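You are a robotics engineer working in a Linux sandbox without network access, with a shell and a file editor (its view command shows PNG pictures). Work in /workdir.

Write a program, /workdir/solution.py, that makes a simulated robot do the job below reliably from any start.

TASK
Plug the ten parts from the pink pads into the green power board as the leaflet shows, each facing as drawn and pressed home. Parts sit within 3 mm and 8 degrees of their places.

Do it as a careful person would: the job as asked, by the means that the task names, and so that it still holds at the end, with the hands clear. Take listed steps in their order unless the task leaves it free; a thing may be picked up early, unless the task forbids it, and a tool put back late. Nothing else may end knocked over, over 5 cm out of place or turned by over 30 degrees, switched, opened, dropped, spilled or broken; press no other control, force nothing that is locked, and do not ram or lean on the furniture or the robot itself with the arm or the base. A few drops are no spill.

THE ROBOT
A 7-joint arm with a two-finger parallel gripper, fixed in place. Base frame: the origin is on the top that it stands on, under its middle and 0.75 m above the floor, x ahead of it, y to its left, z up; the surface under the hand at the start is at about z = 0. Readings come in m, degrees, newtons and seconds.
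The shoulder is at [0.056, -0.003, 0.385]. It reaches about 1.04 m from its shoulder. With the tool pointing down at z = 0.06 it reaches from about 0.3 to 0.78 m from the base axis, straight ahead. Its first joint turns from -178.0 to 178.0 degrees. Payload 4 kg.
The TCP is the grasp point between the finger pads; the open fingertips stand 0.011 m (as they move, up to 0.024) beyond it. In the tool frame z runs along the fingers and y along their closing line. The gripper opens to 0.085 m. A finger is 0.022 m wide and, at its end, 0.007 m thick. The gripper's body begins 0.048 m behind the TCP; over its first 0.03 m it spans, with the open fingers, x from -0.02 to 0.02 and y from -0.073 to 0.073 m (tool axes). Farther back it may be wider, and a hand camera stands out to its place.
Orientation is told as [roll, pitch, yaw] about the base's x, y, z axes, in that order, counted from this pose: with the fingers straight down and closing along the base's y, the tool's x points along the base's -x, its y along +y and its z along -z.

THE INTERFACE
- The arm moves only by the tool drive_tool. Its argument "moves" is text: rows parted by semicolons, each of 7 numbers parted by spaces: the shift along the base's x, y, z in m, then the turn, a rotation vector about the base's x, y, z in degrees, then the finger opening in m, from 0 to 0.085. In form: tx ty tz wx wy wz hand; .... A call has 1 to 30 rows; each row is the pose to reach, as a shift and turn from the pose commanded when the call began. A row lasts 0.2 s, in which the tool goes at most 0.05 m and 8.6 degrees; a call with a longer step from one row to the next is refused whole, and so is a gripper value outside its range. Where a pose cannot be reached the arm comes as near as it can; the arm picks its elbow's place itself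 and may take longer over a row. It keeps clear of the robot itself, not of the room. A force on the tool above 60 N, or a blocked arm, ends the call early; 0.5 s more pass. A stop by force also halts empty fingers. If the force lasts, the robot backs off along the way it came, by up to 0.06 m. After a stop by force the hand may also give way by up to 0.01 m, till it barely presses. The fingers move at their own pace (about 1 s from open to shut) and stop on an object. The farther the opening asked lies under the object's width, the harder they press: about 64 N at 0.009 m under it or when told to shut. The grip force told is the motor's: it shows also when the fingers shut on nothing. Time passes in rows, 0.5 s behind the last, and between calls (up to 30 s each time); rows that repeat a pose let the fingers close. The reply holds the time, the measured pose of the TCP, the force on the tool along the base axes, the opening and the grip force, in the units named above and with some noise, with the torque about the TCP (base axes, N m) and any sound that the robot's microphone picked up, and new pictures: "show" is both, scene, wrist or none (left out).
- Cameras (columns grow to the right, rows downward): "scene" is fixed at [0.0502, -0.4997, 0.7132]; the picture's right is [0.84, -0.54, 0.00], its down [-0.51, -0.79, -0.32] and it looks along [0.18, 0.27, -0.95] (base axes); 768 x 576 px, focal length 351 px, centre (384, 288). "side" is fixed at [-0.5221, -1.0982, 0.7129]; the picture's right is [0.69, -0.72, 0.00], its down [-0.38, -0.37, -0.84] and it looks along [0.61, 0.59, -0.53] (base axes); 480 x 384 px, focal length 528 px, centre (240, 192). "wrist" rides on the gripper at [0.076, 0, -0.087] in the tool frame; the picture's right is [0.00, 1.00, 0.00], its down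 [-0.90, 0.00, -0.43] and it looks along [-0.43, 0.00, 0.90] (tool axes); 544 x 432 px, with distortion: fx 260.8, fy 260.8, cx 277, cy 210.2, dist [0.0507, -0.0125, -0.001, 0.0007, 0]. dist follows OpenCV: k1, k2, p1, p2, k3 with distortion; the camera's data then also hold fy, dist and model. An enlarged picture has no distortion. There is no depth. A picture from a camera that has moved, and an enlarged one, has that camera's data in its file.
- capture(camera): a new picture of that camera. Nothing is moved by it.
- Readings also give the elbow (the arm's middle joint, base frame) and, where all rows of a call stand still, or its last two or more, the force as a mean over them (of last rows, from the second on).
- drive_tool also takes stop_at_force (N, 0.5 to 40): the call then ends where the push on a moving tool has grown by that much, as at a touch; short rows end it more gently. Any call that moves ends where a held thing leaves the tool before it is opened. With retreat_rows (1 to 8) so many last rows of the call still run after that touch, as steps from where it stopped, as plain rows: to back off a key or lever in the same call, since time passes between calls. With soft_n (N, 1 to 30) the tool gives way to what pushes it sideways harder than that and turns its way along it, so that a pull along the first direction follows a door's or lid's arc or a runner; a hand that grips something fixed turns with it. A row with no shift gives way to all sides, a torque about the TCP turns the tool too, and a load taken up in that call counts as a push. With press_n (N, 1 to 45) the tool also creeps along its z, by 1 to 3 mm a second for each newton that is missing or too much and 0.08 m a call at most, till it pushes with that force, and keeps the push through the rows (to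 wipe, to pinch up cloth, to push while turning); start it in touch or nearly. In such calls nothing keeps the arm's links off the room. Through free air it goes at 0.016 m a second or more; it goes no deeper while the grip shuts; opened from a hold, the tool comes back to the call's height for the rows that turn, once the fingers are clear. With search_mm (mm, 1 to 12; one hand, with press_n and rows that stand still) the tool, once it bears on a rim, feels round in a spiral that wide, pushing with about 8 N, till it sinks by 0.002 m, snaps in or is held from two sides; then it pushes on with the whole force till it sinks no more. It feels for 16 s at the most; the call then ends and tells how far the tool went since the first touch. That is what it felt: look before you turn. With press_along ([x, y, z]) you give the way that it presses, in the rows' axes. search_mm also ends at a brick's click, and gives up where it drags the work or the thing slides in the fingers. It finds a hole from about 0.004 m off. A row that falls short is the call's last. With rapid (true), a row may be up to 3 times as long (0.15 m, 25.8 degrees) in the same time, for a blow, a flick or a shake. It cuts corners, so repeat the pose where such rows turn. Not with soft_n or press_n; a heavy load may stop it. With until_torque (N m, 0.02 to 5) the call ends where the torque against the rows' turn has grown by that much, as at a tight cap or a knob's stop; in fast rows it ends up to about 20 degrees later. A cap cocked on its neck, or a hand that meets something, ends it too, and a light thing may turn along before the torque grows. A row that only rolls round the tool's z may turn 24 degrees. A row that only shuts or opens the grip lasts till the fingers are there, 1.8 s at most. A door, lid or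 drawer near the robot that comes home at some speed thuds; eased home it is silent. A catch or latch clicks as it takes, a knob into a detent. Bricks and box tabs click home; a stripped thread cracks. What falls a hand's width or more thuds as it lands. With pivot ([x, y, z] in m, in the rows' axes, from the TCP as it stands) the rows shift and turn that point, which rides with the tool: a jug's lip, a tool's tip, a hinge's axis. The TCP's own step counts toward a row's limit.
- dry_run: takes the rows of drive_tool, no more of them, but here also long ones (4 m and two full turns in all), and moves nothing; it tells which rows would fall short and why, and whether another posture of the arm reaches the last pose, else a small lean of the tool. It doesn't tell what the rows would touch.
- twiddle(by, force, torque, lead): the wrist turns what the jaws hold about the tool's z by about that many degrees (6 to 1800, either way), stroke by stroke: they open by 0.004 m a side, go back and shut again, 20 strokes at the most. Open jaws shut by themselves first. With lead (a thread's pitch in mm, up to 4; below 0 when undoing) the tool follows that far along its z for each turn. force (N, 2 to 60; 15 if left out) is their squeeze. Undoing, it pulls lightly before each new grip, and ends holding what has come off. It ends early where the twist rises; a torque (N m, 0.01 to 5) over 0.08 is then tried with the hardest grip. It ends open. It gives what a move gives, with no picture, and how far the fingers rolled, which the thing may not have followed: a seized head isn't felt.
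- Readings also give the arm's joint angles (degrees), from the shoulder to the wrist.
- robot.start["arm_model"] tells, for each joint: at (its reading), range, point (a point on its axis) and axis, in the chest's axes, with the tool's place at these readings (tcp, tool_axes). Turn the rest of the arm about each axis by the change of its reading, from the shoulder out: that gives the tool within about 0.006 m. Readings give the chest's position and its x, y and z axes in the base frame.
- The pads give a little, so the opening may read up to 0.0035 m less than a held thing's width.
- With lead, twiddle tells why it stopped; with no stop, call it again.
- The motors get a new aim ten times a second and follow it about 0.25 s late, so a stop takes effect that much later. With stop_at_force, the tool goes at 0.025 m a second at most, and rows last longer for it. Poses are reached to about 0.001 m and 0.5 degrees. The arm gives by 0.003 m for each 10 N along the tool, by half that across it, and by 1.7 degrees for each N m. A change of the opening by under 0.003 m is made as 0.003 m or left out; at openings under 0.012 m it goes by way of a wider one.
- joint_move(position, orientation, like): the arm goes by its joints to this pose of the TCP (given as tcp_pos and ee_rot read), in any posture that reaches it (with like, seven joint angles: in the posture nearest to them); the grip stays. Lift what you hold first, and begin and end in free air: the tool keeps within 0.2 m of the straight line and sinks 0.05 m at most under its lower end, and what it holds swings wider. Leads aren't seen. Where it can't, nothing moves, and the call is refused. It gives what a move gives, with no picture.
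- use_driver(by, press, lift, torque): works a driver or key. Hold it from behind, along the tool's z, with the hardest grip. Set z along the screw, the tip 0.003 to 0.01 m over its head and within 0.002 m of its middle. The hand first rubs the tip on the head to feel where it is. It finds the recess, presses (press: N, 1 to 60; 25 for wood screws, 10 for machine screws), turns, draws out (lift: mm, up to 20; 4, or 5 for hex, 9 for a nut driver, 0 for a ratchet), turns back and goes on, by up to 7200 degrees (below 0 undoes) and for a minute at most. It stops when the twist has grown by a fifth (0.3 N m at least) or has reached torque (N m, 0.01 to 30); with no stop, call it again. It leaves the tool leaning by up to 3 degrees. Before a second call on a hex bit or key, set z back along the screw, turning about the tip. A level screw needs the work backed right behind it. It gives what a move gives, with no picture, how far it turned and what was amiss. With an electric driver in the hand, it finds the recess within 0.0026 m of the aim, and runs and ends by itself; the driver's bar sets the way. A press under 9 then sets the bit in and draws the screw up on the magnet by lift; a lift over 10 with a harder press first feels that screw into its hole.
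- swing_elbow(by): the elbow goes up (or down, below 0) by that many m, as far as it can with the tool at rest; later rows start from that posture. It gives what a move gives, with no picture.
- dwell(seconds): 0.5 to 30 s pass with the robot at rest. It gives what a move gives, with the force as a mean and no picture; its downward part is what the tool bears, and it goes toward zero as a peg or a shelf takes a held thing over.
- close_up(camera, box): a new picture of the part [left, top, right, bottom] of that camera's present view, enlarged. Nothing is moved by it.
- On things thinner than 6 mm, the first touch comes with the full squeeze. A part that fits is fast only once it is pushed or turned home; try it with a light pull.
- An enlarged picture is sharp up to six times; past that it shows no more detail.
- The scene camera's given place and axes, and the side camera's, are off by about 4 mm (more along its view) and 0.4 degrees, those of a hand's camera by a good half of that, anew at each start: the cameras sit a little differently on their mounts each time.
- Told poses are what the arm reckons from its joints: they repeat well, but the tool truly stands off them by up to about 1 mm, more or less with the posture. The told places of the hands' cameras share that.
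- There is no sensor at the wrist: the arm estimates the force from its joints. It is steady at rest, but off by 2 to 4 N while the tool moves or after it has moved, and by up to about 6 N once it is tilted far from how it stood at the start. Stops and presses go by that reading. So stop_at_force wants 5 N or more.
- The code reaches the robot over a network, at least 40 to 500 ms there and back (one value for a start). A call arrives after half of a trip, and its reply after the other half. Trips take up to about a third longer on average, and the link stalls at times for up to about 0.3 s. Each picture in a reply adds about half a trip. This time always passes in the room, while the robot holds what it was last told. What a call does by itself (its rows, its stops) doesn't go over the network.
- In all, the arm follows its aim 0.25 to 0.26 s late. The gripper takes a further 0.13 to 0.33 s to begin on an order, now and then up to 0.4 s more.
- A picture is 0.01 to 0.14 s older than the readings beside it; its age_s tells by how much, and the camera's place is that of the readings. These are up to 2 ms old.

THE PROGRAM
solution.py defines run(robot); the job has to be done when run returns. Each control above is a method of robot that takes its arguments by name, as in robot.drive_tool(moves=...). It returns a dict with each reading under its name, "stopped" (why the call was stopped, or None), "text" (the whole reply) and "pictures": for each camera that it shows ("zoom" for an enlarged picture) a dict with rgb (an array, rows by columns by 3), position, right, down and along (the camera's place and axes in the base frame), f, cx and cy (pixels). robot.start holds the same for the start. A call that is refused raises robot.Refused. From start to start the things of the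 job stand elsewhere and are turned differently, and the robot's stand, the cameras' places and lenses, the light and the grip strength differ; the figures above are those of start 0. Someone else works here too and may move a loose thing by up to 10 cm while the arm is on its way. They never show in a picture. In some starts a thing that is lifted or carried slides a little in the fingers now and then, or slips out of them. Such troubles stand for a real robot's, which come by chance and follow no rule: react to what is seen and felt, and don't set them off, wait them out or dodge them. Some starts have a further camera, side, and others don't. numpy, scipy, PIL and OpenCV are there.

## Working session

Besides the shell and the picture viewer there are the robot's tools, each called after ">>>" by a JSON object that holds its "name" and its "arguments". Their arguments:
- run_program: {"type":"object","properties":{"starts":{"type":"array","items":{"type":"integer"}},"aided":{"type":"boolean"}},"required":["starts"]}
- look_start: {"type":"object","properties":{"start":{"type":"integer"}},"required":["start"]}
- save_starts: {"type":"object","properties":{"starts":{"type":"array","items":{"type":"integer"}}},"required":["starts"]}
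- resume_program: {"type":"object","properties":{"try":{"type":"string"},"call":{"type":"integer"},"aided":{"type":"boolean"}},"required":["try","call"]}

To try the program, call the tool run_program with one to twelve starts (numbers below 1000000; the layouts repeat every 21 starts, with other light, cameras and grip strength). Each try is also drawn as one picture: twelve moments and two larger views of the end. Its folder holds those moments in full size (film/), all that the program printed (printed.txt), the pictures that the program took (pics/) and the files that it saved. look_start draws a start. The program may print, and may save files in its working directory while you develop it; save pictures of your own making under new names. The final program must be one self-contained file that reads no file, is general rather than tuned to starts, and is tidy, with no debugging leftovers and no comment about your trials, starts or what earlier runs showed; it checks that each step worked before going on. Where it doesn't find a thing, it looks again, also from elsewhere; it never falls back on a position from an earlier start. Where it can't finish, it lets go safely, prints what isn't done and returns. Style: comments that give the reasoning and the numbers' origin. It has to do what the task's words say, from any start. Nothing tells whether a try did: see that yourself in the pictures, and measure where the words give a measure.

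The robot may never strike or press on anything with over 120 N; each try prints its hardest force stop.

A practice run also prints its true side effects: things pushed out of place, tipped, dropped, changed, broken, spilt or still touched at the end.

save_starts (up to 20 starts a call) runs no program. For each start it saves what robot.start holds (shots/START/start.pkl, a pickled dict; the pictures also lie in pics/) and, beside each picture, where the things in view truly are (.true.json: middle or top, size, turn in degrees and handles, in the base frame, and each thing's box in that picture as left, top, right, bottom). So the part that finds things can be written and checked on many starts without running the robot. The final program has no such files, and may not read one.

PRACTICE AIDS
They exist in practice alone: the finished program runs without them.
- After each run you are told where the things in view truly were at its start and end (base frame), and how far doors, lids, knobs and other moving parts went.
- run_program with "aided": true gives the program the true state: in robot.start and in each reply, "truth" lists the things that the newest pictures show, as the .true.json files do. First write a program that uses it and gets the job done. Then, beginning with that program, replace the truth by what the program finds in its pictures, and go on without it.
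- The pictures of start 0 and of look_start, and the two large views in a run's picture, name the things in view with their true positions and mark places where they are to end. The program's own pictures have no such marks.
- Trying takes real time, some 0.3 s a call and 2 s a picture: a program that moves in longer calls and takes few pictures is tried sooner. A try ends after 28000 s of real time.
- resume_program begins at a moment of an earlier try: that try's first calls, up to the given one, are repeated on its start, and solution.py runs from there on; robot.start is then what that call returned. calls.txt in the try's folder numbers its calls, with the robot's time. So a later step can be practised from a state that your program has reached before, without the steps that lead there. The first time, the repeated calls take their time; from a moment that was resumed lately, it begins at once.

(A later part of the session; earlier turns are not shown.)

```bash
cd /workdir && cat src/j_job.py
```

```text
# ----------------------------------------------------------------------------
# The job
# ----------------------------------------------------------------------------

TOUCH = 7.0  # N; the force reading is off by up to 4 N while the tool moves
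HARDEST = 47.0  # N; push fits take 45 at the most, and the robot stops by itself at 60


class Job:
    """held is the pose, in the tool's axes, of the part in the grasp; gripped is where it last came to sit."""

    def __init__(self, robot):
        self.arm = Arm(robot)
        self.bench = Bench(self.arm)
        self.part = self.grasp = self.held = self.gripped = self.edges = None

    def load(self):
        return solids() if self.held is None else placed(self.held, self.part.kind.solids)

    def in_view(self):
        """The shapes that hide things from the hand camera: the fingers and what they hold."""
        fingers = [box(*np.c_[middle - half, middle + half], "black") for *_, middle, half in hand(self.arm.gap)[:6]]
        held = [] if self.held is None else [(self.part.kind.shape, self.arm.T @ self.held)]
        return [(Shape(fingers, pitch=50), self.arm.T)] + held

    def screens(self):
        """These, and the parts that stand on the board and the pads."""
        return self.in_view() + [(kind.shape, T) for kind, T in self.bench.placed_parts(None)]

    def hover(self, tool):
        """Travel to a pose over this one."""
        # A pose that was planned near a limit may lie just beyond it once measured; the limits have that to spare.
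        steps = np.diag([4, 4, 4, 0.015, 0.015, 0.015])
        for step in (np.zeros(6), *steps, *-steps):
            q = hover_posture(self.bench, nudged(tool, step), self.arm.q)
            q = None if q is None else self.arm.joints.follow(q, shift(HOVER * way_out(tool)) @ tool)
            if q is not None:
                return self.arm.travel(q, self.bench.obstacles(), self.load())
        raise Mishap("the place is out of reach")

    def lower(self, way, pace=1.0):
        """Move on slowly by that vector; tells whether nothing was touched."""
        return self.arm.glide(shift(way) @ self.arm.aim, pace, stop_at_force=TOUCH)

    def rise(self, way):
        """Start slowly, since pins may still be in their holes."""
        self.arm.glide(shift(10 * unit(way)) @ self.arm.T, 3)
        self.arm.glide(shift(way - 10 * unit(way)) @ self.arm.aim, 10)

    def let_go(self):
        self.part.T, self.held = self.arm.T @ self.held, None
        self.arm.grip(self.grasp.opening)
        self.rise(HOVER * way_out(self.arm.T))

    def pick(self, grasp):
        """Take the part by this grasp and lift it."""
        arm, part, kind = self.arm, self.part, self.part.kind
        arm.grip(grasp.opening)
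        self.hover(part.T @ grasp.G)
        # A last look shows that the part is still there, and takes out this posture's own error.
        view = arm.look(carry(part.T, kind.shape.middle), 3 * kind.radius)
        T, share = fit(kind.shape, part.T, [view], (1.5, 1, 0.6), (part.T, trust((0.5, 0.5, 0.2), 1)),
                       self.bench.shapes(part) + self.in_view())
        if share < 0.4:
            raise Mishap(f"the {part.name} is not where it was")
        tool, out = T @ grasp.G, way_out(T @ grasp.G)
        reached = arm.glide(shift(18 * out) @ tool, 5, stop_at_force=TOUCH)
        if reached:
            arm.settle(shift(18 * out) @ tool)
            reached = self.lower(-18 * out, 1.5) or (arm.T[:3, 3] - tool[:3, 3]) @ out < 1.2
        if not reached:
            self.rise(HOVER * out)
            raise Mishap(f"the fingers met something over the {part.name}")
        if not arm.stopped:
            arm.settle(tool, [out])
        arm.grip(0)
        # The fingers centre the part and square it to their faces; only the rest of their miss remains.
        miss = difference(inv(tool) @ arm.T, np.eye(4)) * [1, 0, 1, 0, 1, 0]
        self.held = self.gripped = inv(grasp.G @ nudged(np.eye(4), miss))
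        self.grasp, self.edges, part.T = grasp, np.nan, None
        if not self.holding():
            self.let_go()
            raise Mishap(f"the fingers did not close on the {part.name} as they should")
        with contextlib.suppress(Unseen):  # it cannot have slid yet, so later pictures are held against this one
            self.watch_part()
        self.draw_out()

    def comes_free(self, shape, where, height):
        """Lift the held part a little; tells whether the pad or board that its pins were in stayed behind.

        These are so light that they would come along before the force reading showed it.
        """
        pins = (self.arm.T @ self.held)[:3, 3]
        self.arm.glide(shift(height * EZ) @ self.arm.aim, 2)
        view, others = self.arm.look(pins, 220), self.screens()
        _, stayed = fit(shape, where, [view], (4, 2, 1), (where, LEVEL), others)
        now, share = max((fit(shape, S, [view], (8, 4, 2, 1), (S, trust(3, 6)), others)
                          for S in (where, shift(0.8 * height * EZ) @ where)), key=lambda found: found[1])
        # A fit that is free to lean meets up to a tenth more of the edges by chance.
        return share < stayed + 0.12 or carry(now @ inv(where), pins)[2] - pins[2] < height / 2

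    def draw_out(self):
        """Lift the part. Pins that lean in a seat or a socket jam there, so it is set upright first."""
        arm, bench, T = self.arm, self.bench, self.arm.T @ self.held
        holes = [(pad.shape, where, seat) for pad, where in bench.pads for _, seat in pad.seats]
        holes += [(BOARD, bench.board, socket.home) for socket in SOCKETS]
        shape, where, hole = min(holes, key=lambda h: np.linalg.norm((h[1] @ h[2] - T)[:3, 3]))
        if np.linalg.norm((where @ hole - T)[:3, 3]) > 6 or slant(T[:3, 2]) > 12:
            return self.rise(LIFT * EZ)
        pins, upright = carry(T, -3 * EZ), turn(np.cross(T[:3, 2], EZ), slant(T[:3, 2]))
        start, aside = arm.T, np.cross(where[:3, 3] - pins, EZ)
        for lean in (0, 2, -2, 4, -4):
            arm.glide(about(pins, turn(aside, lean) @ upright) @ start, 2)
            if self.comes_free(shape, where, 15):
                return self.rise((LIFT - 15) * EZ)
        arm.glide(start, 2)
        self.let_go()
        raise Mishap(f"the {self.part.name} sticks where it is")

    def holding(self):
        """The pads give by up to 3.5 mm."""
        return self.arm.squeeze > 5 and max(self.grasp.width - 3.8, 1) < self.arm.gap < self.grasp.width + 1.5

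    def cross_edges(self, view, screens):
        """How far the picture's edges lie off those of the held part that run across it; nan where there are none."""
        shape, T = self.part.kind.shape, self.arm.T @ self.held
        found, edges = Matches(shape, T, view, 1.0, screens), np.full(len(shape.core), np.nan)
        gap, _, met = found.gaps(T, 0.3)
        edges[found.index] = np.where((met > 0.3) & (np.abs(found.normal[:, 1]) > 0.7), gap, np.nan)
        return edges

    def watch_part(self, pushed=False):
        """Measure how the part sits in the fingers now.

        One picture tells its distance to 1 mm only, so each fit is tied to a way in which the part can have
        got there: it stayed, it slid along the fingers, or it was driven up or tipped between the pads.
        """
        arm, kind = self.arm, self.part.kind
        if not self.holding():
            raise Slipped(f"the {self.part.name} is no longer in the fingers")
        T, last = arm.T @ self.gripped, arm.T @ self.held
        screens = self.in_view()[:1] + [(pad.shape, where) for pad, where in self.bench.pads]
        middle = carry(T, kind.shape.middle)
        view = arm.look(middle, 3 * kind.radius + 10)
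        evidence = [Evidence(view, self.bench.balance, middle, kind.radius + 5, screens)]
        _, y, z = arm.T[:3, :3].T
        patch = carry(arm.T, (fingertip(arm.gap) - self.grasp.bite / 2) * EZ)
        slide, lift = np.r_[z, 0, 0, 0], np.r_[way_out(arm.T), 0, 0, 0]
        tip = np.radians(np.r_[np.cross(y, T[:3, 3] - patch), y])
        sight = np.r_[unit(middle - view.T[:3, 3]), 0, 0, 0]
        scatter = np.diag([0.4] * 3 + [np.radians(0.6)] * 3) - 0.35 * np.outer(sight, sight)

        def tried(S, *ways):
            spread = np.vstack(ways)
            return Sighting(kind, evidence, S, screens, (S, np.linalg.inv(spread.T @ spread)))

        def merit(found):
            # A pose must not gain by turning its faint edges out of sight.
            now, before = (Matches(kind.shape, S, view, 0.6, screens).length.sum() + 5 for S in (found.T, T))
            step = difference(found.T @ shift(kind.body), T @ shift(kind.body))
            return (found.share * min(now / before, 1) + 0.3 * found.match
                    - 0.01 * np.linalg.norm(step[:3]) - 0.3 * np.linalg.norm(step[3:]))

        def best(favourite, others, margin):
            return max(favourite, *others, key=lambda found: merit(found) + margin * (found is favourite))

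        found = stayed = tried(T, scatter)
        # All these ways move the part up or down in the picture, while other light leaves over 40 % of its edges put.
        known = np.isfinite(self.edges).sum()
        if (np.abs(self.cross_edges(view, screens) - self.edges) < 0.1).sum() <= 0.4 * known:
            slides = np.arange(0, self.grasp.bite + 2.5, 2)
            if known and not pushed:  # held against the last picture, a slide shows to 0.2 mm
                near, *farther = (tried(nudged(last, mm * slide), 0.4 * scatter, 1.5 * slide) for mm in slides)
                slid = best(near, farther, 0.06)
                if (slid.T - last)[:3, 3] @ z > 0.75:
                    found = best(slid, [stayed], 0.08)
            others = [tried(nudged(T, mm * slide), scatter, 1.5 * slide, 3 * tip) for mm in slides]
            others += [tried(nudged(T, mm * lift + degrees * tip), scatter, 1.5 * lift, 4 * tip)
                       for mm in (0, 2.5, 5) for degrees in (-20, -10, 0, 10, 20) if pushed]
            found = best(found, others, 0 if pushed else 0.2)  # without a push a part seldom tips
            if found.share < 0.35:
                raise Unseen(f"the {self.part.name} does not show in the fingers as it should")
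        self.held = inv(arm.T) @ found.T
        self.edges = self.cross_edges(view, screens)
        if found is not stayed:
            self.gripped = self.held

    def watch(self, shape, T, place):
        """Measure the board or a pad around a place on it, from where the hand is; both are loose and may move."""
        view = self.arm.look(place, 190)
        for reaches in ((2, 1.2, 0.6), (8, 5, 3, 1.5, 0.6)):
            now, share = fit(shape, T, [view], reaches, (T, LEVEL), self.screens())
            if share > 0.35:
                return now
        raise Moved(f"the {'board' if shape is BOARD else 'pad'} is not where it was")

    def watch_board(self):
        board = levelled(self.bench.board, PCB_TOP)
        self.bench.move_board(self.watch(BOARD, board, carry(board, self.part.socket.home[:3, 3])))

    def height(self):
        """How far the held part is above home."""
        return self.bench.off_home(self.part, self.arm.T @ self.held)[0][2]

    def is_on_rim(self, force):
        """Pins in their holes sink by 1 mm under a light push. On the rim they don't, or the part tips over."""
        if force > 20:
            with contextlib.suppress(Unseen):
                self.watch_part(pushed=True)
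        depth, lean = self.part.kind.plug_length - self.height(), slant((self.arm.T @ self.held)[:3, 2])
        return force > np.interp(depth, (0.2, 0.6, 1.1), (10, 15, HARDEST)) or lean > 7

    def push(self, lowest, idle):
        """Push down in steps of about 5 N until the part snaps in or the tool is at its lowest, then ease off.

        Tells the force, counted from the idle reading.
        """
        arm, force = self.arm, 0
        arm.snapped = False
        while not (arm.snapped or force > HARDEST or arm.T[2, 3] < lowest):
            if not arm.glide(shift(-2.4 * EZ) @ arm.aim, 1.2):
                break
            force = arm.force[2] - idle
            if self.held is not None and not arm.snapped and self.is_on_rim(force):
                break
        for _ in range(3):
            if arm.T[2, 3] - arm.aim[2, 3] > 1.2:
                arm.glide(shift((arm.T[2, 3] - arm.aim[2, 3]) * EZ) @ arm.aim, 3)
        self.part.snapped = arm.snapped
        return force

    def approaches(self, home, watch):
        """Hold the pins just over their holes, a little differently each time, and yield the tool's pose for home.

        watch measures from where the hand is, and tells the part's home anew.
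        """
        arm, length = self.arm, self.part.kind.plug_length
        self.watch_part()
        self.hover(home @ inv(self.held))
        home = watch()
        self.watch_part()
        arm.glide(shift((length + 8) * EZ) @ home @ inv(self.held), 5, stop_at_force=TOUCH)
        # The holes catch pins that are up to 0.8 mm off. One camera tells least well how far things
        # are, so after a miss try nearer and farther first.
        for along, across in ((0, 0), (0, 0), (0.8, 0), (-0.8, 0), (0, 0.8), (0, -0.8), (1.6, 0), (-1.6, 0)):
            home = watch()
            self.watch_part()
            tool = home @ inv(self.held)
            # An overlap of under 1 mm may be the camera's error.
            if clearance(placed(tool, hand(self.grasp.width)), self.bench.things())[0] < -1:
                raise Mishap(f"the {self.part.name} has slid too far in the fingers")
            sight = unit((arm.T[:3, :3] @ (CAMERA[:3, 3] - 24 * EZ)) * [1, 1, 0])
            over = shift(along * sight + across * np.cross(EZ, sight) + (length + 1.8) * EZ) @ tool
            if arm.glide(over, 2.4, stop_at_force=TOUCH):
                arm.settle(over, point=carry(self.held, -length * EZ))
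                yield tool
            else:
                arm.glide(shift(8 * EZ) @ arm.T, 2)
        raise Mishap(f"the pins of the {self.part.name} do not find their holes")

    def insert(self, facing):
        """Bring the held part's pins into the socket, push it home and let go."""
        arm, bench, part, length = self.arm, self.bench, self.part, self.part.kind.plug_length

        def watch():
            self.watch_board()
            return bench.board @ part.socket.home @ facing

        in_vain = 0
        for tool in self.approaches(bench.board @ part.socket.home @ facing, watch):
            force = self.push(tool[2, 3] - 3, arm.force[2])
            if part.snapped:
                return self.let_go()
            with contextlib.suppress(Mishap):  # the hand must not go anywhere before the part is known to be free
                self.watch_part(pushed=True)
            # A part that is in its holes but takes more than the grip can push is left there to be pressed.
            upright = slant((arm.T @ self.held)[:3, 2]) < 6 and not part.kind.topples
            if force > 25 and upright and 1.5 < self.height() < length - 1:
                return self.let_go()
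            pushed = arm.aim
            if not self.comes_free(BOARD, bench.board, np.clip(length + 8 - self.height(), 10, 16)):
                arm.glide(pushed, 2)  # it is fast, though no snap was heard
                return self.let_go()
            in_vain += force > HARDEST - 7
            if in_vain == 3:  # then it cannot sit in the fingers as it seems to
                raise Mishap(f"the {part.name} does not go in")

    def stand(self, seat):
        """Stand the held part in a seat, which takes no force, and let go."""
        arm, length = self.arm, self.part.kind.plug_length
        pad, where = min(self.bench.pads, key=lambda pad: np.linalg.norm((pad[1] - seat)[:3, 3]))

        def watch():
            return self.watch(pad.shape, where, seat[:3, 3]) @ inv(where) @ seat

        for tool in self.approaches(seat, watch):
            self.lower((tool[2, 3] + 0.5 - arm.aim[2, 3]) * EZ)
            self.watch_part(pushed=True)
            T = arm.T @ self.held
            if T[2, 3] - seat[2, 3] < length / 2 and np.linalg.norm(carry(inv(seat) @ T, -length * EZ)[:2]) < 2.5:
                return self.let_go()
            arm.glide(shift(10 * EZ) @ arm.T, 2)

    def press(self):
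        """Press a part that stands in its socket home with the closed fingertips."""
        arm, bench, part = self.arm, self.bench, self.part
        options = []
        for yaw in (90, 270, 0, 180):  # the seam between the fingers had better cross the part's long top edges
            R = turn(EZ, yaw) @ TOOL_DOWN
            G = part.socket.home @ pose(R, part.kind.crown + fingertip(0) * EZ)
            if clearance(placed(bench.board @ G, hand(0)), bench.things(part))[0] > MARGIN:
                options.append((arm.joints.best(bench.board @ G, arm.q)[1] + 2 * (yaw % 180 == 0), G))
        if not options:
            raise Mishap(f"the fingers find no room on the {part.name}")
        G = min(options, key=lambda option: option[0])[1]
        # A flat part that leans has the pins of its high end on the rim; a drag towards its low end frees them.
        drag = 3 * unit(part.T[:3, 2] * [1, 1, 0]) * (slant(part.T[:3, 2]) > 3 and part.kind.crown[2] < 10)
        arm.grip(0)
        self.hover(bench.board @ G)
        self.watch_board()
        arm.settle(shift(18 * EZ) @ bench.board @ G)
        idle = arm.force[2]
        self.lower(-18 * EZ)
        arm.glide(shift(drag - 2 * EZ) @ arm.aim, 1)
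        self.push((bench.board @ G)[2, 3] - 3, idle)
        self.rise(HOVER * EZ)

    def put_down(self, place):
        """Lower the held part to a pose, or until it touches, and let go."""
        self.hover(place @ inv(self.held))
        with contextlib.suppress(Unseen):
            self.watch_part()
        over = shift(8 * EZ) @ place @ inv(self.held)
        if not self.arm.glide(over, 5, stop_at_force=TOUCH):
            self.rise(HOVER * EZ)
            raise Mishap(f"something lies where the {self.part.name} was to go")
        self.arm.settle(over)
        self.lower(-12 * EZ)
        self.let_go()

    def shove(self, tool, run, stroke):
        """Slide the part along with the shut fingertips behind it."""
        arm, out = self.arm, way_out(tool)
        arm.grip(0)
        self.hover(tool)
        if self.lower(-HOVER * out, 2.5):
            arm.settle(tool, [out])
            before = arm.T
            self.lower(stroke + run * unit(stroke), 2)
            self.part.T = shift(unit(stroke) * max(np.linalg.norm((arm.T - before)[:3, 3]) - run, 0)) @ self.part.T
            arm.glide(shift(-1.5 * unit(stroke) + 3 * out) @ arm.T, 2)
        self.rise(HOVER * out)

    def drag(self, tool, opening, stroke, twist):
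        """Slide the part along with the fingertips pressed on its top."""
        arm = self.arm
        arm.grip(opening)
        self.hover(tool)
        self.lower(-(HOVER + 4.5) * EZ)
        if abs(arm.T[2, 3] - tool[2, 3]) < 3:  # the tips rest on the part, not on something else or on nothing
            before = arm.T
            arm.glide(shift(-2 * EZ) @ before, 1)  # about 5 N: the part follows, and the board or pad stays
            lag = 1.5 * unit(stroke)  # the arm and the pads give by that much before the part moves
            arm.glide(slid(self.part, stroke + lag, twist) @ arm.aim, 1.5, stop_at_force=2 * TOUCH)
            self.part.T = arm.T @ inv(before) @ self.part.T
        self.rise(HOVER * EZ)

    def make_room(self):
        """Slide a hemmed-in part to where the fingers get round it, or else set a neighbour farther off."""
        bench, part, place = self.bench, self.part, self.part.T[:3, 3]
        holds = list(fingerholds(bench, part))
        for stroke, twist in ways_to_room(bench, part):
            shoved = twist is None
            start = shoving_pose(bench, part, stroke) if shoved else dragging_pose(bench, part, holds, stroke, twist)
            if start is not None:
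                part.shoves.append((place, unit(stroke)))
                return self.shove(*start, stroke) if shoved else self.drag(*start, stroke, twist)
        loose = [other for other in bench.parts if other is not part and not other.home and other.T is not None]
        for other in sorted(loose, key=lambda other: np.linalg.norm(other.T[:3, 3] - place)):
            if np.linalg.norm(other.T[:3, 3] - place) < 60 and bench.inspect(other):
                goals = [Site(bench, other, shift(fall * EZ) @ T) for T, fall in stopovers(bench, other)
                         if np.linalg.norm(T[:3, 3] - place) > 90]
                _, grasp, goal = choose_grasp(Site(bench, other, other.T), goals)
                if grasp:
                    self.part = other
                    self.pick(grasp)
                    return self.put_down(goal.T)
        raise Lost(f"the fingers find no room at the {part.name}")

    def set_aside(self, put, places):
        """Put the held part in the first of these places that its grasp allows and that proves to be free."""
        tried = []
        for place in places:
            # Fingers that are shut have nothing between them.
            if self.held is None or self.arm.gap < 1 or len(tried) == 3:
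                return
            tool = place @ inv(self.held)
            if (all(np.linalg.norm((place - other)[:2, 3]) > 25 for other in tried) and slant(-tool[:3, 2]) < STEEPEST
                    and clearance(placed(tool, self.grasp.solids), self.bench.obstacles())[0] > 0
                    and hover_posture(self.bench, tool) is not None):
                tried.append(place)
                with contextlib.suppress(Mishap):
                    put(place)

    def recover(self):
        """Free the hand and get it clear, whatever went wrong: into a seat, onto a pad, or else straight down."""
        arm, bench, part = self.arm, self.bench, self.part
        arm.aim = arm.T
        if self.held is not None:
            if arm.T[2, 3] < 110:  # its pins may be in their holes
                with contextlib.suppress(Mishap):
                    self.rise(20 * EZ)
            rests = [*resting_poses(part.kind), shift(part.kind.plug_length * EZ)]
            self.set_aside(self.stand, free_seats(bench, part))
            self.set_aside(self.put_down, (T for rest in rests for T in free_places(bench, part, rest)))
        if self.held is not None and arm.gap >= 1:
            with contextlib.suppress(Mishap):
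                self.lower(-arm.T[2, 3] * EZ, 5)
                self.let_go()
        if self.held is not None:
            part.last, self.held = arm.T[:3, 3], None
        with contextlib.suppress(Mishap):
            if arm.T[2, 3] < 110:
                self.rise(HOVER * way_out(arm.T))

    def carry_in(self):
        """Take the part from where it is seen to its socket, or to where it is better to grasp."""
        bench, part = self.bench, self.part
        grasp, goal = plan(bench, part)
        if grasp is None:
            return self.make_room()
        facing = inv(bench.board @ part.socket.home) @ goal.T
        self.pick(grasp)
        if not goal.pushed:
            return self.stand(goal.T) if goal.threaded else self.put_down(goal.T)
        try:
            self.insert(facing)
        except Moved:
            self.rise(HOVER * EZ)
            bench.find_board(bench.overviews((-80, 80), self.load()), self.load())
            self.insert(facing)

    def plug_in(self, part, rounds):
        """Work on a part until it is home. Each round begins by looking where it is and how it lies."""
        bench, presses, losses = self.bench, 0, 0
        for _ in range(rounds):
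            self.part = part
            try:
                bench.locate(part)
                tips, lean, twist = bench.off_home(part, part.T)
                if np.linalg.norm(tips) < 1.5 and lean < 5 and twist < 5 and (part.snapped or presses):
                    part.home = True
                    return
                in_holes = np.linalg.norm(tips[:2]) < 2.5 and tips[2] < part.kind.plug_length + 3
                if in_holes and lean < 25 and twist < 10 and presses < 2:
                    presses += 1
                    self.press()
                else:
                    presses, part.snapped = 0, False
                    self.carry_in()
                if part.snapped:
                    self.watch_board()
                    part.home = bench.shows_home(part, [self.arm.look(part.T[:3, 3], 4 * part.kind.radius)])
                    if part.home:
                        return
            except (Mishap, ValueError, cv2.error) as mishap:  # the last two come from pictures that show nothing
                losses += isinstance(mishap, Lost)
                if losses == 2:
                    return print(mishap)
                print(f"{mishap}; looking again")
                self.recover()
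                bench.doubt = True

    def check(self):
        """Look the whole board over from two sides; a part that does not show at home is open again."""
        bench = self.bench
        bench.find_board(bench.overviews((-80, 80)))
        views = bench.views(bench.board[:3, 3], 230, 240, 2)
        for part in bench.parts:
            if part.home and not bench.shows_home(part, views):
                part.T, part.home = bench.board @ part.socket.home, False

    def work(self):
        """Find the things, plug the parts in, check them all, and go over what is still open."""
        bench = self.bench
        for _ in range(3):
            try:
                bench.survey()
                break
            except Mishap as mishap:
                print(f"{mishap}; looking again")
                bench.row = None
        else:
            return
        # To keep the leaflet's order, a part gets many rounds before the next has its turn.
        for rounds in (24, 8, 8):
            for part in bench.parts:
                if not part.home:
                    self.plug_in(part, rounds)
            with contextlib.suppress(Mishap):
                self.check()
            if all(part.home for part in bench.parts):
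                return


def run(robot):
    """Do the job, leave the hand free and clear, and tell what is not done."""
    job = Job(robot)
    try:
        job.work()
    except Exception as error:  # whatever it is, the hand still has to let go
        print(f"Stopped by {error!r}")
    job.recover()
    missing = [part.name for part in job.bench.parts if not part.home]
    print("Not plugged in: " + ", ".join(missing) if missing else "All ten parts are plugged in.")
```

```bash
cd /workdir && cat src/h_bench.py
```

```text
# ----------------------------------------------------------------------------
# What is where on the bench
# ----------------------------------------------------------------------------

BENCH = solids(((-2000, 2000), (-2000, 2000), (-50, 0)))
PLATFORM = solids(((-92, 115), (-140, 300), (0, 103)))  # that the arm stands on
# The leaflet leans back from the front edge of its foot, on two gussets that begin 60 mm from its ends.
FOOT = Shape([box(span(0, 420), span(0, 191), (0, 3), "grey")], pitch=5)
SHEET, LEANING = Shape([box(span(0, 420), (0, 3), (0, 297), "grey")], pitch=50), pose(turn(EX, -30), (0, -93, 3))
STAND = np.concatenate([FOOT.solids, solids((span(0, 300), span(0, 191), (0, 264))),
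                        placed(LEANING, solids((span(0, 426), (-12, 16), (0, 300))))])
# The board with the space under its PCB, and its two capacitors.
BOARD_SOLIDS = np.concatenate([BOARD.solids, solids(
    (span(0, 200), span(0, 124), (-PCB_TOP, 0)),
    (span(-90, 8), span(0, 8), (0, 9)), (span(-30, 8), span(1, 8), (0, 9)))])
# Tools lie beside the row of pads and board, the taller the farther out, and then comes a shelf: (distance, height).
TOOLS_BEGIN = 115.0
CLUTTER = solids(*[((-1500, 1500), (side * out, side * 1500), (0, height)) for side in (1, -1)
                   for out, height in ((TOOLS_BEGIN, 32), (230, 95), (330, 200), (435, 1000))])
LEVEL = trust((100, 100, 0.5), (0.15, 0.15, 100))  # for things that stand flat on the bench


@functools.cache
def resting_poses(kind):
    """The ways in which a part lies steadily on a level top at the origin, the most upright first."""
    corners, found = kind.shape.corners, []
    for plane in np.unique(ConvexHull(corners).equations.round(5), axis=0):
        down = plane[:3]
        R = turn(np.cross(down, -EZ) + 1e-6 * EX, slant(-down))
        T = pose(R, -(R @ kind.body) * [1, 1, 0] - plane[3] * EZ)
        points = carry(T, corners)
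        footing = ConvexHull(points[points[:, 2] < 0.05, :2], qhull_options="QJ")
        if -footing.equations[:, 2].max() > 0.25 * carry(T, kind.body)[2]:  # it takes a tilt of 14 degrees to tip it
            found.append(T)
    return sorted(found, key=lambda T: -T[2, 2])


def settled(kind, T, seats):
    """The views tell a part's height to 2 mm only, but that of the seat, pad, bench or board under it is known."""
    corners = kind.shape.corners
    if slant(T[:3, 2]) < 6 and any(np.linalg.norm((seat - T)[:3, 3]) < 3 for seat in seats):
        return shift((SEAT_TOP - carry(T, corners[corners[:, 2] >= 0])[:, 2].min()) * EZ) @ T
    # What is seen to lie about flat lies exactly so.
    up = min((T[:3, :3] @ rest[2, :3] for rest in resting_poses(kind)), key=slant)
    flat = about(carry(T, kind.body), turn(np.cross(up, EZ), slant(up) * (slant(up) < 5))) @ T
    levels = [0, PAD_TOP] + [SEAT_TOP, PCB_TOP] * int(slant(T[:3, 2]) > 25)  # upright there, it may hang in holes
    sink = min((carry(flat, corners)[:, 2].min() - level for level in levels), key=abs)
    return shift(-sink * EZ) @ flat if abs(sink) < 2.2 else T


class Part:
    """One of the ten parts: its pose, if known, and whether it is home in its socket."""

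    def __init__(self, socket):
        self.socket, self.kind, self.name = socket, socket.kind, f"{socket.kind.name} ({socket.label})"
        self.T, self.home, self.snapped = None, False, False
        self.last = None  # where it was last seen or felt
        self.mistaken = []  # places where something only looked like it from afar
        self.hints = []  # how strongly, and where, its colours gathered during a search
        self.shoves = []  # from where, and which way, it has been shoved

    def is_not_at(self, place):
        return any(np.linalg.norm(place[:2] - other[:2]) < 20 for other in self.mistaken)


class Bench:
    """All that is known of the work place. row is the pose of the line through the pads, balance the white balance."""

    def __init__(self, arm):
        self.arm, self.parts = arm, [Part(socket) for socket in SOCKETS]
        self.board, self.pads, self.row, self.balance = None, [], None, np.ones(3)
        # Until the leaflet is found, the hand stays above its height everywhere.
        self.clutter, self.stand = solids(), solids(((-2000, 2000), (-2000, 2000), (0, 270)))
        self.calibrated = False
        self.doubt = False  # whether things may have been disturbed since the last survey

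    def placed_parts(self, but):
        poses = ((p, self.board @ p.socket.home if p.home else p.T) for p in self.parts if p is not but)
        return [(part.kind, T) for part, T in poses if T is not None]

    def plugged(self, board):
        return [(part.kind.shape, board @ part.socket.home) for part in self.parts if part.home]

    def shapes(self, but=None):
        return ([(pad.shape, T) for pad, T in self.pads] + [(BOARD, self.board)] * (self.board is not None)
                + [(kind.shape, T) for kind, T in self.placed_parts(but)])

    def things(self, but=None):
        """The solids of all that has been measured. What the fingers need not come near is grown by 1.5 mm."""
        parts = [placed(T, kind.solids) for kind, T in self.placed_parts(but)]
        shunned = np.concatenate([PLATFORM, self.stand, *parts])
        shunned[:, 4] += 1.5
        board = [] if self.board is None else [placed(self.board, BOARD_SOLIDS)]
        return np.concatenate([BENCH, shunned, *board] + [placed(T, pad.shape.solids) for pad, T in self.pads])

    def obstacles(self, but=None):
        return np.concatenate([self.things(but), self.clutter])

    def views(self, target, distance, width, count, but=None, load=solids(), views=()):
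        """Add to the views, each from another side, until there are so many."""
        views = list(views)
        while len(views) < count:
            self.arm.face(target, distance, self.obstacles(), [v.T[:3, 3] for v in views], self.things(but), load)
            views.append(self.arm.look(target, width))
        return views

    def overviews(self, places, load=solids()):
        """Wide views from high above these places along the row, as far as the arm gets there."""
        views = []
        for along in places:
            try:
                views += self.views(carry(self.row, (along, 0, 0)), 500, 1000, 1, load=load)
            except Slipped:
                raise
            except Mishap:
                continue
        return views

    def survey(self):
        """Find the leaflet, the board, the pads and the parts on and around them."""
        if self.row is None:
            self.find_row()
        # Looking down on both ends and on the middle of the row shows the leaflet wherever it is in the way.
        views = self.overviews((-300, -80, 80, 300))
        grid = level_grid(self.row[:3, 3], 800, 4, 3)
        pads = find_pads(views, grid)
        if len(pads) < 2:
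            raise Mishap("the pads are not in sight")
        self.find_stand(views, grid)
        self.find_board(views)
        views = [self.views(T[:3, 3] + 10 * EZ, 300, 320, 2) for T in pads]
        before = [(part, part.T) for part in self.parts if not self.on_board(part)]
        self.pads = []
        for part, _ in before:
            part.T = None
        self.pads = [self.measure_pad(*found) for found in zip(pads, views)]
        self.spot(sum(views, []))
        for part, T in before:  # what lies farther off than these views show gets its close look later
            if part.T is None and T is not None and self.is_vacant(T, part):
                part.T = T
        self.doubt = False

    def is_vacant(self, T, but):
        return all(np.linalg.norm((T - other)[:3, 3]) > 12 for _, other in self.placed_parts(but))

    def on_board(self, part):
        return part.T is not None and beyond(carry(inv(self.board), part.T[:3, 3]), BOARD.size[:2]) < 0

    def move_board(self, T):
        """What lies on the board moves with it."""
        for part in self.parts:
            if self.on_board(part):
                part.T = T @ inv(self.board) @ part.T
        self.board = T

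    def find_row(self):
        """Find the two pads roughly: with the cameras as they stand, then from other places."""
        robot, grid = self.arm.robot, level_grid((0, 0), 900, 6, PAD_TOP)
        views = [View(picture) for picture in robot.start["pictures"].values()]
        start = heading(self.arm.T[:3, 3])
        for swing in (0, 35, -35, 70, -70, 105, -105, 140, -140):
            pads = [T[:3, 3] for T in find_pads(views, grid)]
            if len(pads) == 2:
                self.row = pose(turn(EZ, heading(pads[1] - pads[0])), np.mean(pads, axis=0))
                self.clutter = placed(self.row, CLUTTER)
                return
            with contextlib.suppress(Mishap):
                views += self.views(turn(EZ, start + swing) @ (450 * EX), 480, 1000, 1)
            views.append(View(robot.capture(camera="scene")["pictures"]["scene"]))
        raise Mishap("the pads are not in sight")

    def find_stand(self, views, grid):
        """The leaflet stands beyond one end of the row and faces the reader's side, where the floor shows."""
        grey = hues(views, grid)[1]
        grey[beyond(grid - PLATFORM[0, 3], 2 * PLATFORM[0, 4, :2] + 60) < 0] = 0
        aside = carry(inv(self.row), grid)[..., 1]
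        back = self.row[:3, 1] * np.subtract(*[np.nanmean(grey[np.abs(aside - y) < 60]) for y in (-230, 230)])
        for rough, score in rectangles(grey, grid, FOOT.size[:2], 10):
            along, aside, _ = np.abs(carry(inv(self.row), rough[:3, 3]))
            if score > 0.4 and along > 350 and aside < 130:  # it scores about 0.6, but so does the floor
                starts = [rough @ pose(turn(EZ, 180 * (rough[:3, 1] @ back < 0) + yaw), (0, off, 0))
                          for yaw, off in ((0, 0), (6, 0), (-6, 0), (0, 20), (0, -20))]
                T, share = max((fit(FOOT, T, views, (16, 8, 4, 2), (T, 1000 * LEVEL), [(SHEET, T @ LEANING)])
                                for T in starts), key=lambda found: found[1])
                if share > 0.5:
                    self.stand = placed(T, STAND)
                    return
        if not self.pads:  # once it is known, it is only followed
            raise Mishap("the leaflet is not in sight")

    def find_board(self, overviews, load=solids()):
        """Find the board roughly in wide views, nearest to the row's middle first, then measure it from close by."""
        grid = level_grid(self.row[:3, 3], 360, 3, PCB_TOP - 4)
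        candidates = rectangles(hues(overviews, grid)[1], grid, (212, 134), 4)
        for rough, _ in sorted(candidates, key=lambda c: np.linalg.norm(c[0][:3, 3] - self.row[:3, 3]) / 1000 - c[1]):
            rough = shift(PCB_TOP * EZ) @ rough
            views = self.views(rough[:3, 3], 270, 290, 2, load=load)
            # Glare beside the board can put the rough place off by 10 mm.
            starts = [rough @ pose(turn(EZ, yaw), (along, aside, 0))
                      for yaw, along, aside in itertools.product((-2, 2, 178, 182), (-6, 0, 6), range(-12, 13, 6))]
            T, share = max((fit(BOARD, T, [view], (8, 5, 3, 1.5), (T, LEVEL / 25), self.plugged(T))
                            for T in starts for view in views), key=lambda found: found[1])
            if share > 0.4:
                self.move_board(T)
                return self.measure_board(views)
        raise Mishap("the board is not in sight")

    def measure_board(self, views):
        """Fit the board; the first time also find how the camera sits, since all views must agree on it."""
        arm = self.arm
        if not self.calibrated:
            views = self.views(self.board[:3, 3], 260, 270, 5, views=views)
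        # A mount is off by about 2.5 mm and 0.25 degrees; one view is good to 0.3 mm and 0.17 degrees.
        loose = np.repeat([2.5, 0.004], 3) * (0.01 if self.calibrated else 1)

        def unknowns(x):
            return nudged(np.eye(4), x[:6]), nudged(levelled(self.board, PCB_TOP), np.r_[x[6:8], 0, 0, 0, x[8]])

        def errors(x):
            mount, board = unknowns(x)
            return np.concatenate([x[:6] / loose] + [difference(view.T @ mount @ T, board) / np.repeat([0.3, 0.003], 3)
                                                     for view, T in zip(views, seen)])

        # At first the views may differ by more than a fit reaches; each round brings them closer.
        for _ in range(1 if self.calibrated else 3):
            others = self.plugged(self.board)
            seen = [inv(view.T) @ fit(BOARD, self.board, [view], (6, 4, 2.5, 1.2, 0.6), others=others)[0]
                    for view in views]
            mount, self.board = unknowns(least_squares(errors, np.zeros(9), loss="soft_l1", f_scale=2).x)
            arm.camera = arm.camera @ mount
            for view in views:
                view.T = view.T @ mount
        self.calibrated = True

    def measure_pad(self, rough, views):
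        """Tell which pad this is and its pose. Its pink also gives the camera's colour cast."""
        inner = carry(rough, level_grid((0, 0), 55, 3, PAD_TOP))
        self.balance = PINK / np.median([sample(view.rgb, view.project(inner)) for view in views], axis=(0, 1, 2))
        evidence = [Evidence(view, self.balance, rough[:3, 3], 0, self.shapes()) for view in views]
        options = []
        for pad, yaw in itertools.product(PADS, (0, 90, 180, 270)):
            T = rough @ pose(turn(EZ, yaw))
            T, share = fit(pad.shape, T, views, (10, 6, 3, 1.5), (T, LEVEL))
            # Empty seats tell by their edges which pad it is and how it lies, the others by the parts on them.
            ratings = [sum(e.rate(kind.shape, T @ seat) for e in evidence) for kind, seat in pad.seats]
            options.append((share + 0.15 * sum(max(right / (area + 20), 0) for right, area in ratings), pad, T))
        _, pad, T = max(options, key=lambda option: option[0])
        return pad, levelled(T, 0)

    def follow_pads(self, place):
        """Keep up with a pad near this place that has been nudged by some millimetres."""
        for index, (pad, T) in enumerate(self.pads):
            if np.linalg.norm(T[:2, 3] - place[:2]) < 130:
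                others = [(kind.shape, where) for kind, where in self.placed_parts(None)]
                now, share = fit(pad.shape, T, [self.arm.look(place, 220)], (8, 4, 2, 1), (T, LEVEL * 10), others)
                if share > 0.4 and np.linalg.norm(carry(now @ inv(T), place) - place) > 1.5:
                    self.pads[index] = pad, levelled(now, 0)

    def seats(self, kind):
        return [T @ seat for pad, T in self.pads for fitting, seat in pad.seats if fitting is kind]

    def seated(self, part, near, within):
        """Starts for a fit: the part standing either way round in each of its seats, or its socket, near a point."""
        seats = self.seats(part.kind) + [self.board @ part.socket.home] * (part.last is not None)
        seats = [T for T in seats if np.linalg.norm(T[:2, 3] - near[:2]) < within]
        poses = [T @ pose(turn(EZ, yaw)) for T in seats for yaw in (0, 180)]
        return [(T, (T, trust(0.8, 2))) for T in poses]

    def among_tools(self, places):
        """Some of the tools resemble parts, so what is seen there counts for less."""
        return np.abs(carry(inv(self.row), places)[..., 1]) > TOOLS_BEGIN

    def spot(self, views, wanted=None):
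        """Look for all missing parts in wide views: in their seats, and wherever their colours gather."""
        middles = [view.on_level(view.size / 2, 13) for view in views]
        grid = level_grid(np.mean(middles, axis=0), 200 + np.ptp(middles, axis=0).max() / 2, 2, 13)
        grid[beyond(carry(inv(self.board), grid), BOARD.size[:2]) < 0, 2] = PCB_TOP + 9
        evidence = [Evidence(view, self.balance, middle, 0, self.shapes()) for view, middle in zip(views, middles)]
        # Of two like parts, the one that has not been handled has the first claim.
        for part in sorted(self.parts, key=lambda part: part.last is not None):
            if part.home or part.T is not None:
                continue
            kind, others = part.kind, self.shapes()
            heat = sum(e.heat(kind, grid) for e in evidence) * np.where(self.among_tools(grid), 0.5, 1)
            cells = [cell for cell in peaks(heat, kind.radius * 0.6, 5) if heat[cell] > 0.2 * heat.max()]
            part.hints += [(heat[cell], grid[cell]) for cell in cells]
            trials = [(T[:3, 3], [(T, prior)]) for T, prior in self.seated(part, grid[0, 0], np.inf)]
            candidates = []
            for place, starts in trials + [(grid[cell], None) for cell in cells]:
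                near = [e for e in evidence if e.view.inside(e.view.project(place))]
                if not near or part.is_not_at(place):
                    continue
                # This is a lenient test, the more so in a seat and for the part that gets the strict close look next.
                share, match = (0.3, -0.4) if starts or part is wanted else (0.45, -0.1)
                rough = shift(place - kind.shape.middle)
                starts = starts or [(T, None) for T in guesses(kind, near, rough, anyhow(7), 4)]
                found = likeliest(kind, near, starts, others, 2)
                share = 0.2 if found.right > 40 else share  # 40 mm2 of the right colours do not come by chance
                if found.share > share and found.match > match and self.rests(part, found.T):
                    score = 0.5 * min(found.match, 0.6) + found.share - 0.3 * self.among_tools(place)
                    candidates.append((score, found.T))
                    if score > 0.9:
                        break
            if candidates:
                part.T = max(candidates, key=lambda candidate: candidate[0])[1]
                for e in evidence:
                    e.leave_out(kind.shape, part.T)

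    def rests(self, part, T):
        """Whether a part in this pose neither floats nor sinks into anything but a seat or a socket."""
        body, things = placed(T, part.kind.solids), self.things(part)
        return clearance(body, things)[0] < 4 and clearance(body[:-1], things)[0] > -4

    def inspect(self, part):
        """Measure a part from close by; tells whether it still is where it was last seen."""
        kind, rough, views = part.kind, part.T, []
        part.last, others = carry(rough, kind.shape.middle), self.shapes(part)
        for count in (2, 4):  # more views where glare or a neighbour leaves the first ones in doubt
            views = self.views(part.last, 190, 3 * kind.radius, count, but=part, views=views)
            evidence = [Evidence(view, self.balance, part.last, kind.radius + 3, others) for view in views]
            starts = [(T, None) for T in [rough, *guesses(kind, evidence, rough, anyhow(4))]]
            found = likeliest(kind, evidence, starts + self.seated(part, part.last, 12), others, 24)
            if not 0.35 < found.share < 0.65 and (found.share < 0.5 or found.match > 0.1):
                break
        # The right pose meets about three quarters of the edges; on something else a fit meets under half.
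        sure = found.share > 0.5 and found.share + found.match > 0.65 and found.area > 30 and self.rests(part, found.T)
        part.T = settled(kind, found.T, self.seats(kind)) if sure else None
        return sure

    def locate(self, part):
        """Make sure of a part's pose. Look where it was, then on the pads, then all over the work place."""
        def measured():
            # A part that turns up 8 mm or more from the middle of the pictures is measured once more.
            return self.inspect(part) and (np.linalg.norm(carry(part.T, part.kind.shape.middle) - part.last) < 8
                                           or self.inspect(part))

        def found(views=()):
            for _ in range(3):
                if part.T is None and views:
                    self.spot(views, part)
                if part.T is None:
                    return False
                if measured():
                    self.follow_pads(part.last)
                    return True
                part.mistaken.append(part.last)
            return False

        if not self.doubt and found():
            return
        lookouts = [] if part.last is None else [part.last * [1, 1, 0]]
        lookouts += [carry(self.row, (along, aside, 0)) for aside in (0, 130, -130) for along in (0, 210, -210)]
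        part.mistaken, part.hints = [], []
        self.survey()
        if found():
            return
        for target in lookouts:
            with contextlib.suppress(Mishap):
                if found(self.views(target + 10 * EZ, 300, 340, 2)):
                    return
        # Edge-on among other things it may pass no test from afar, so look closely where its colours gathered most.
        places = (place for _, place in sorted(part.hints, key=lambda hint: -hint[0]) if not part.is_not_at(place))
        for place in itertools.islice(places, 5):
            part.T = shift(place - part.kind.shape.middle)
            with contextlib.suppress(Mishap):
                if found():
                    return
        part.T, part.mistaken = None, []
        raise Lost(f"the {part.name} is nowhere in sight")

    def off_home(self, part, T):
        """For a pose of a part: where its pins' tips are from their home, its lean, and its turn from its facing."""
        S, tips = inv(self.board @ part.socket.home) @ T, -part.kind.plug_length * EZ
        return carry(S, tips) - tips, slant(S[:3, 2]), min(abs(heading((S @ R)[:3, 0])) for R in part.kind.turns)

    def shows_home(self, part, views):
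        """Whether the views show the part within 2 mm and 5 degrees of its place; the task allows 3 and 8."""
        home = self.board @ part.socket.home
        T, share = fit(part.kind.shape, home, views, (2, 1.2, 0.6), (home, trust(0.3, 1.5)), self.shapes(part))
        return share > 0.4 and np.linalg.norm((T - home)[:3, 3]) < 2 and angle(inv(home) @ T) < 5
```

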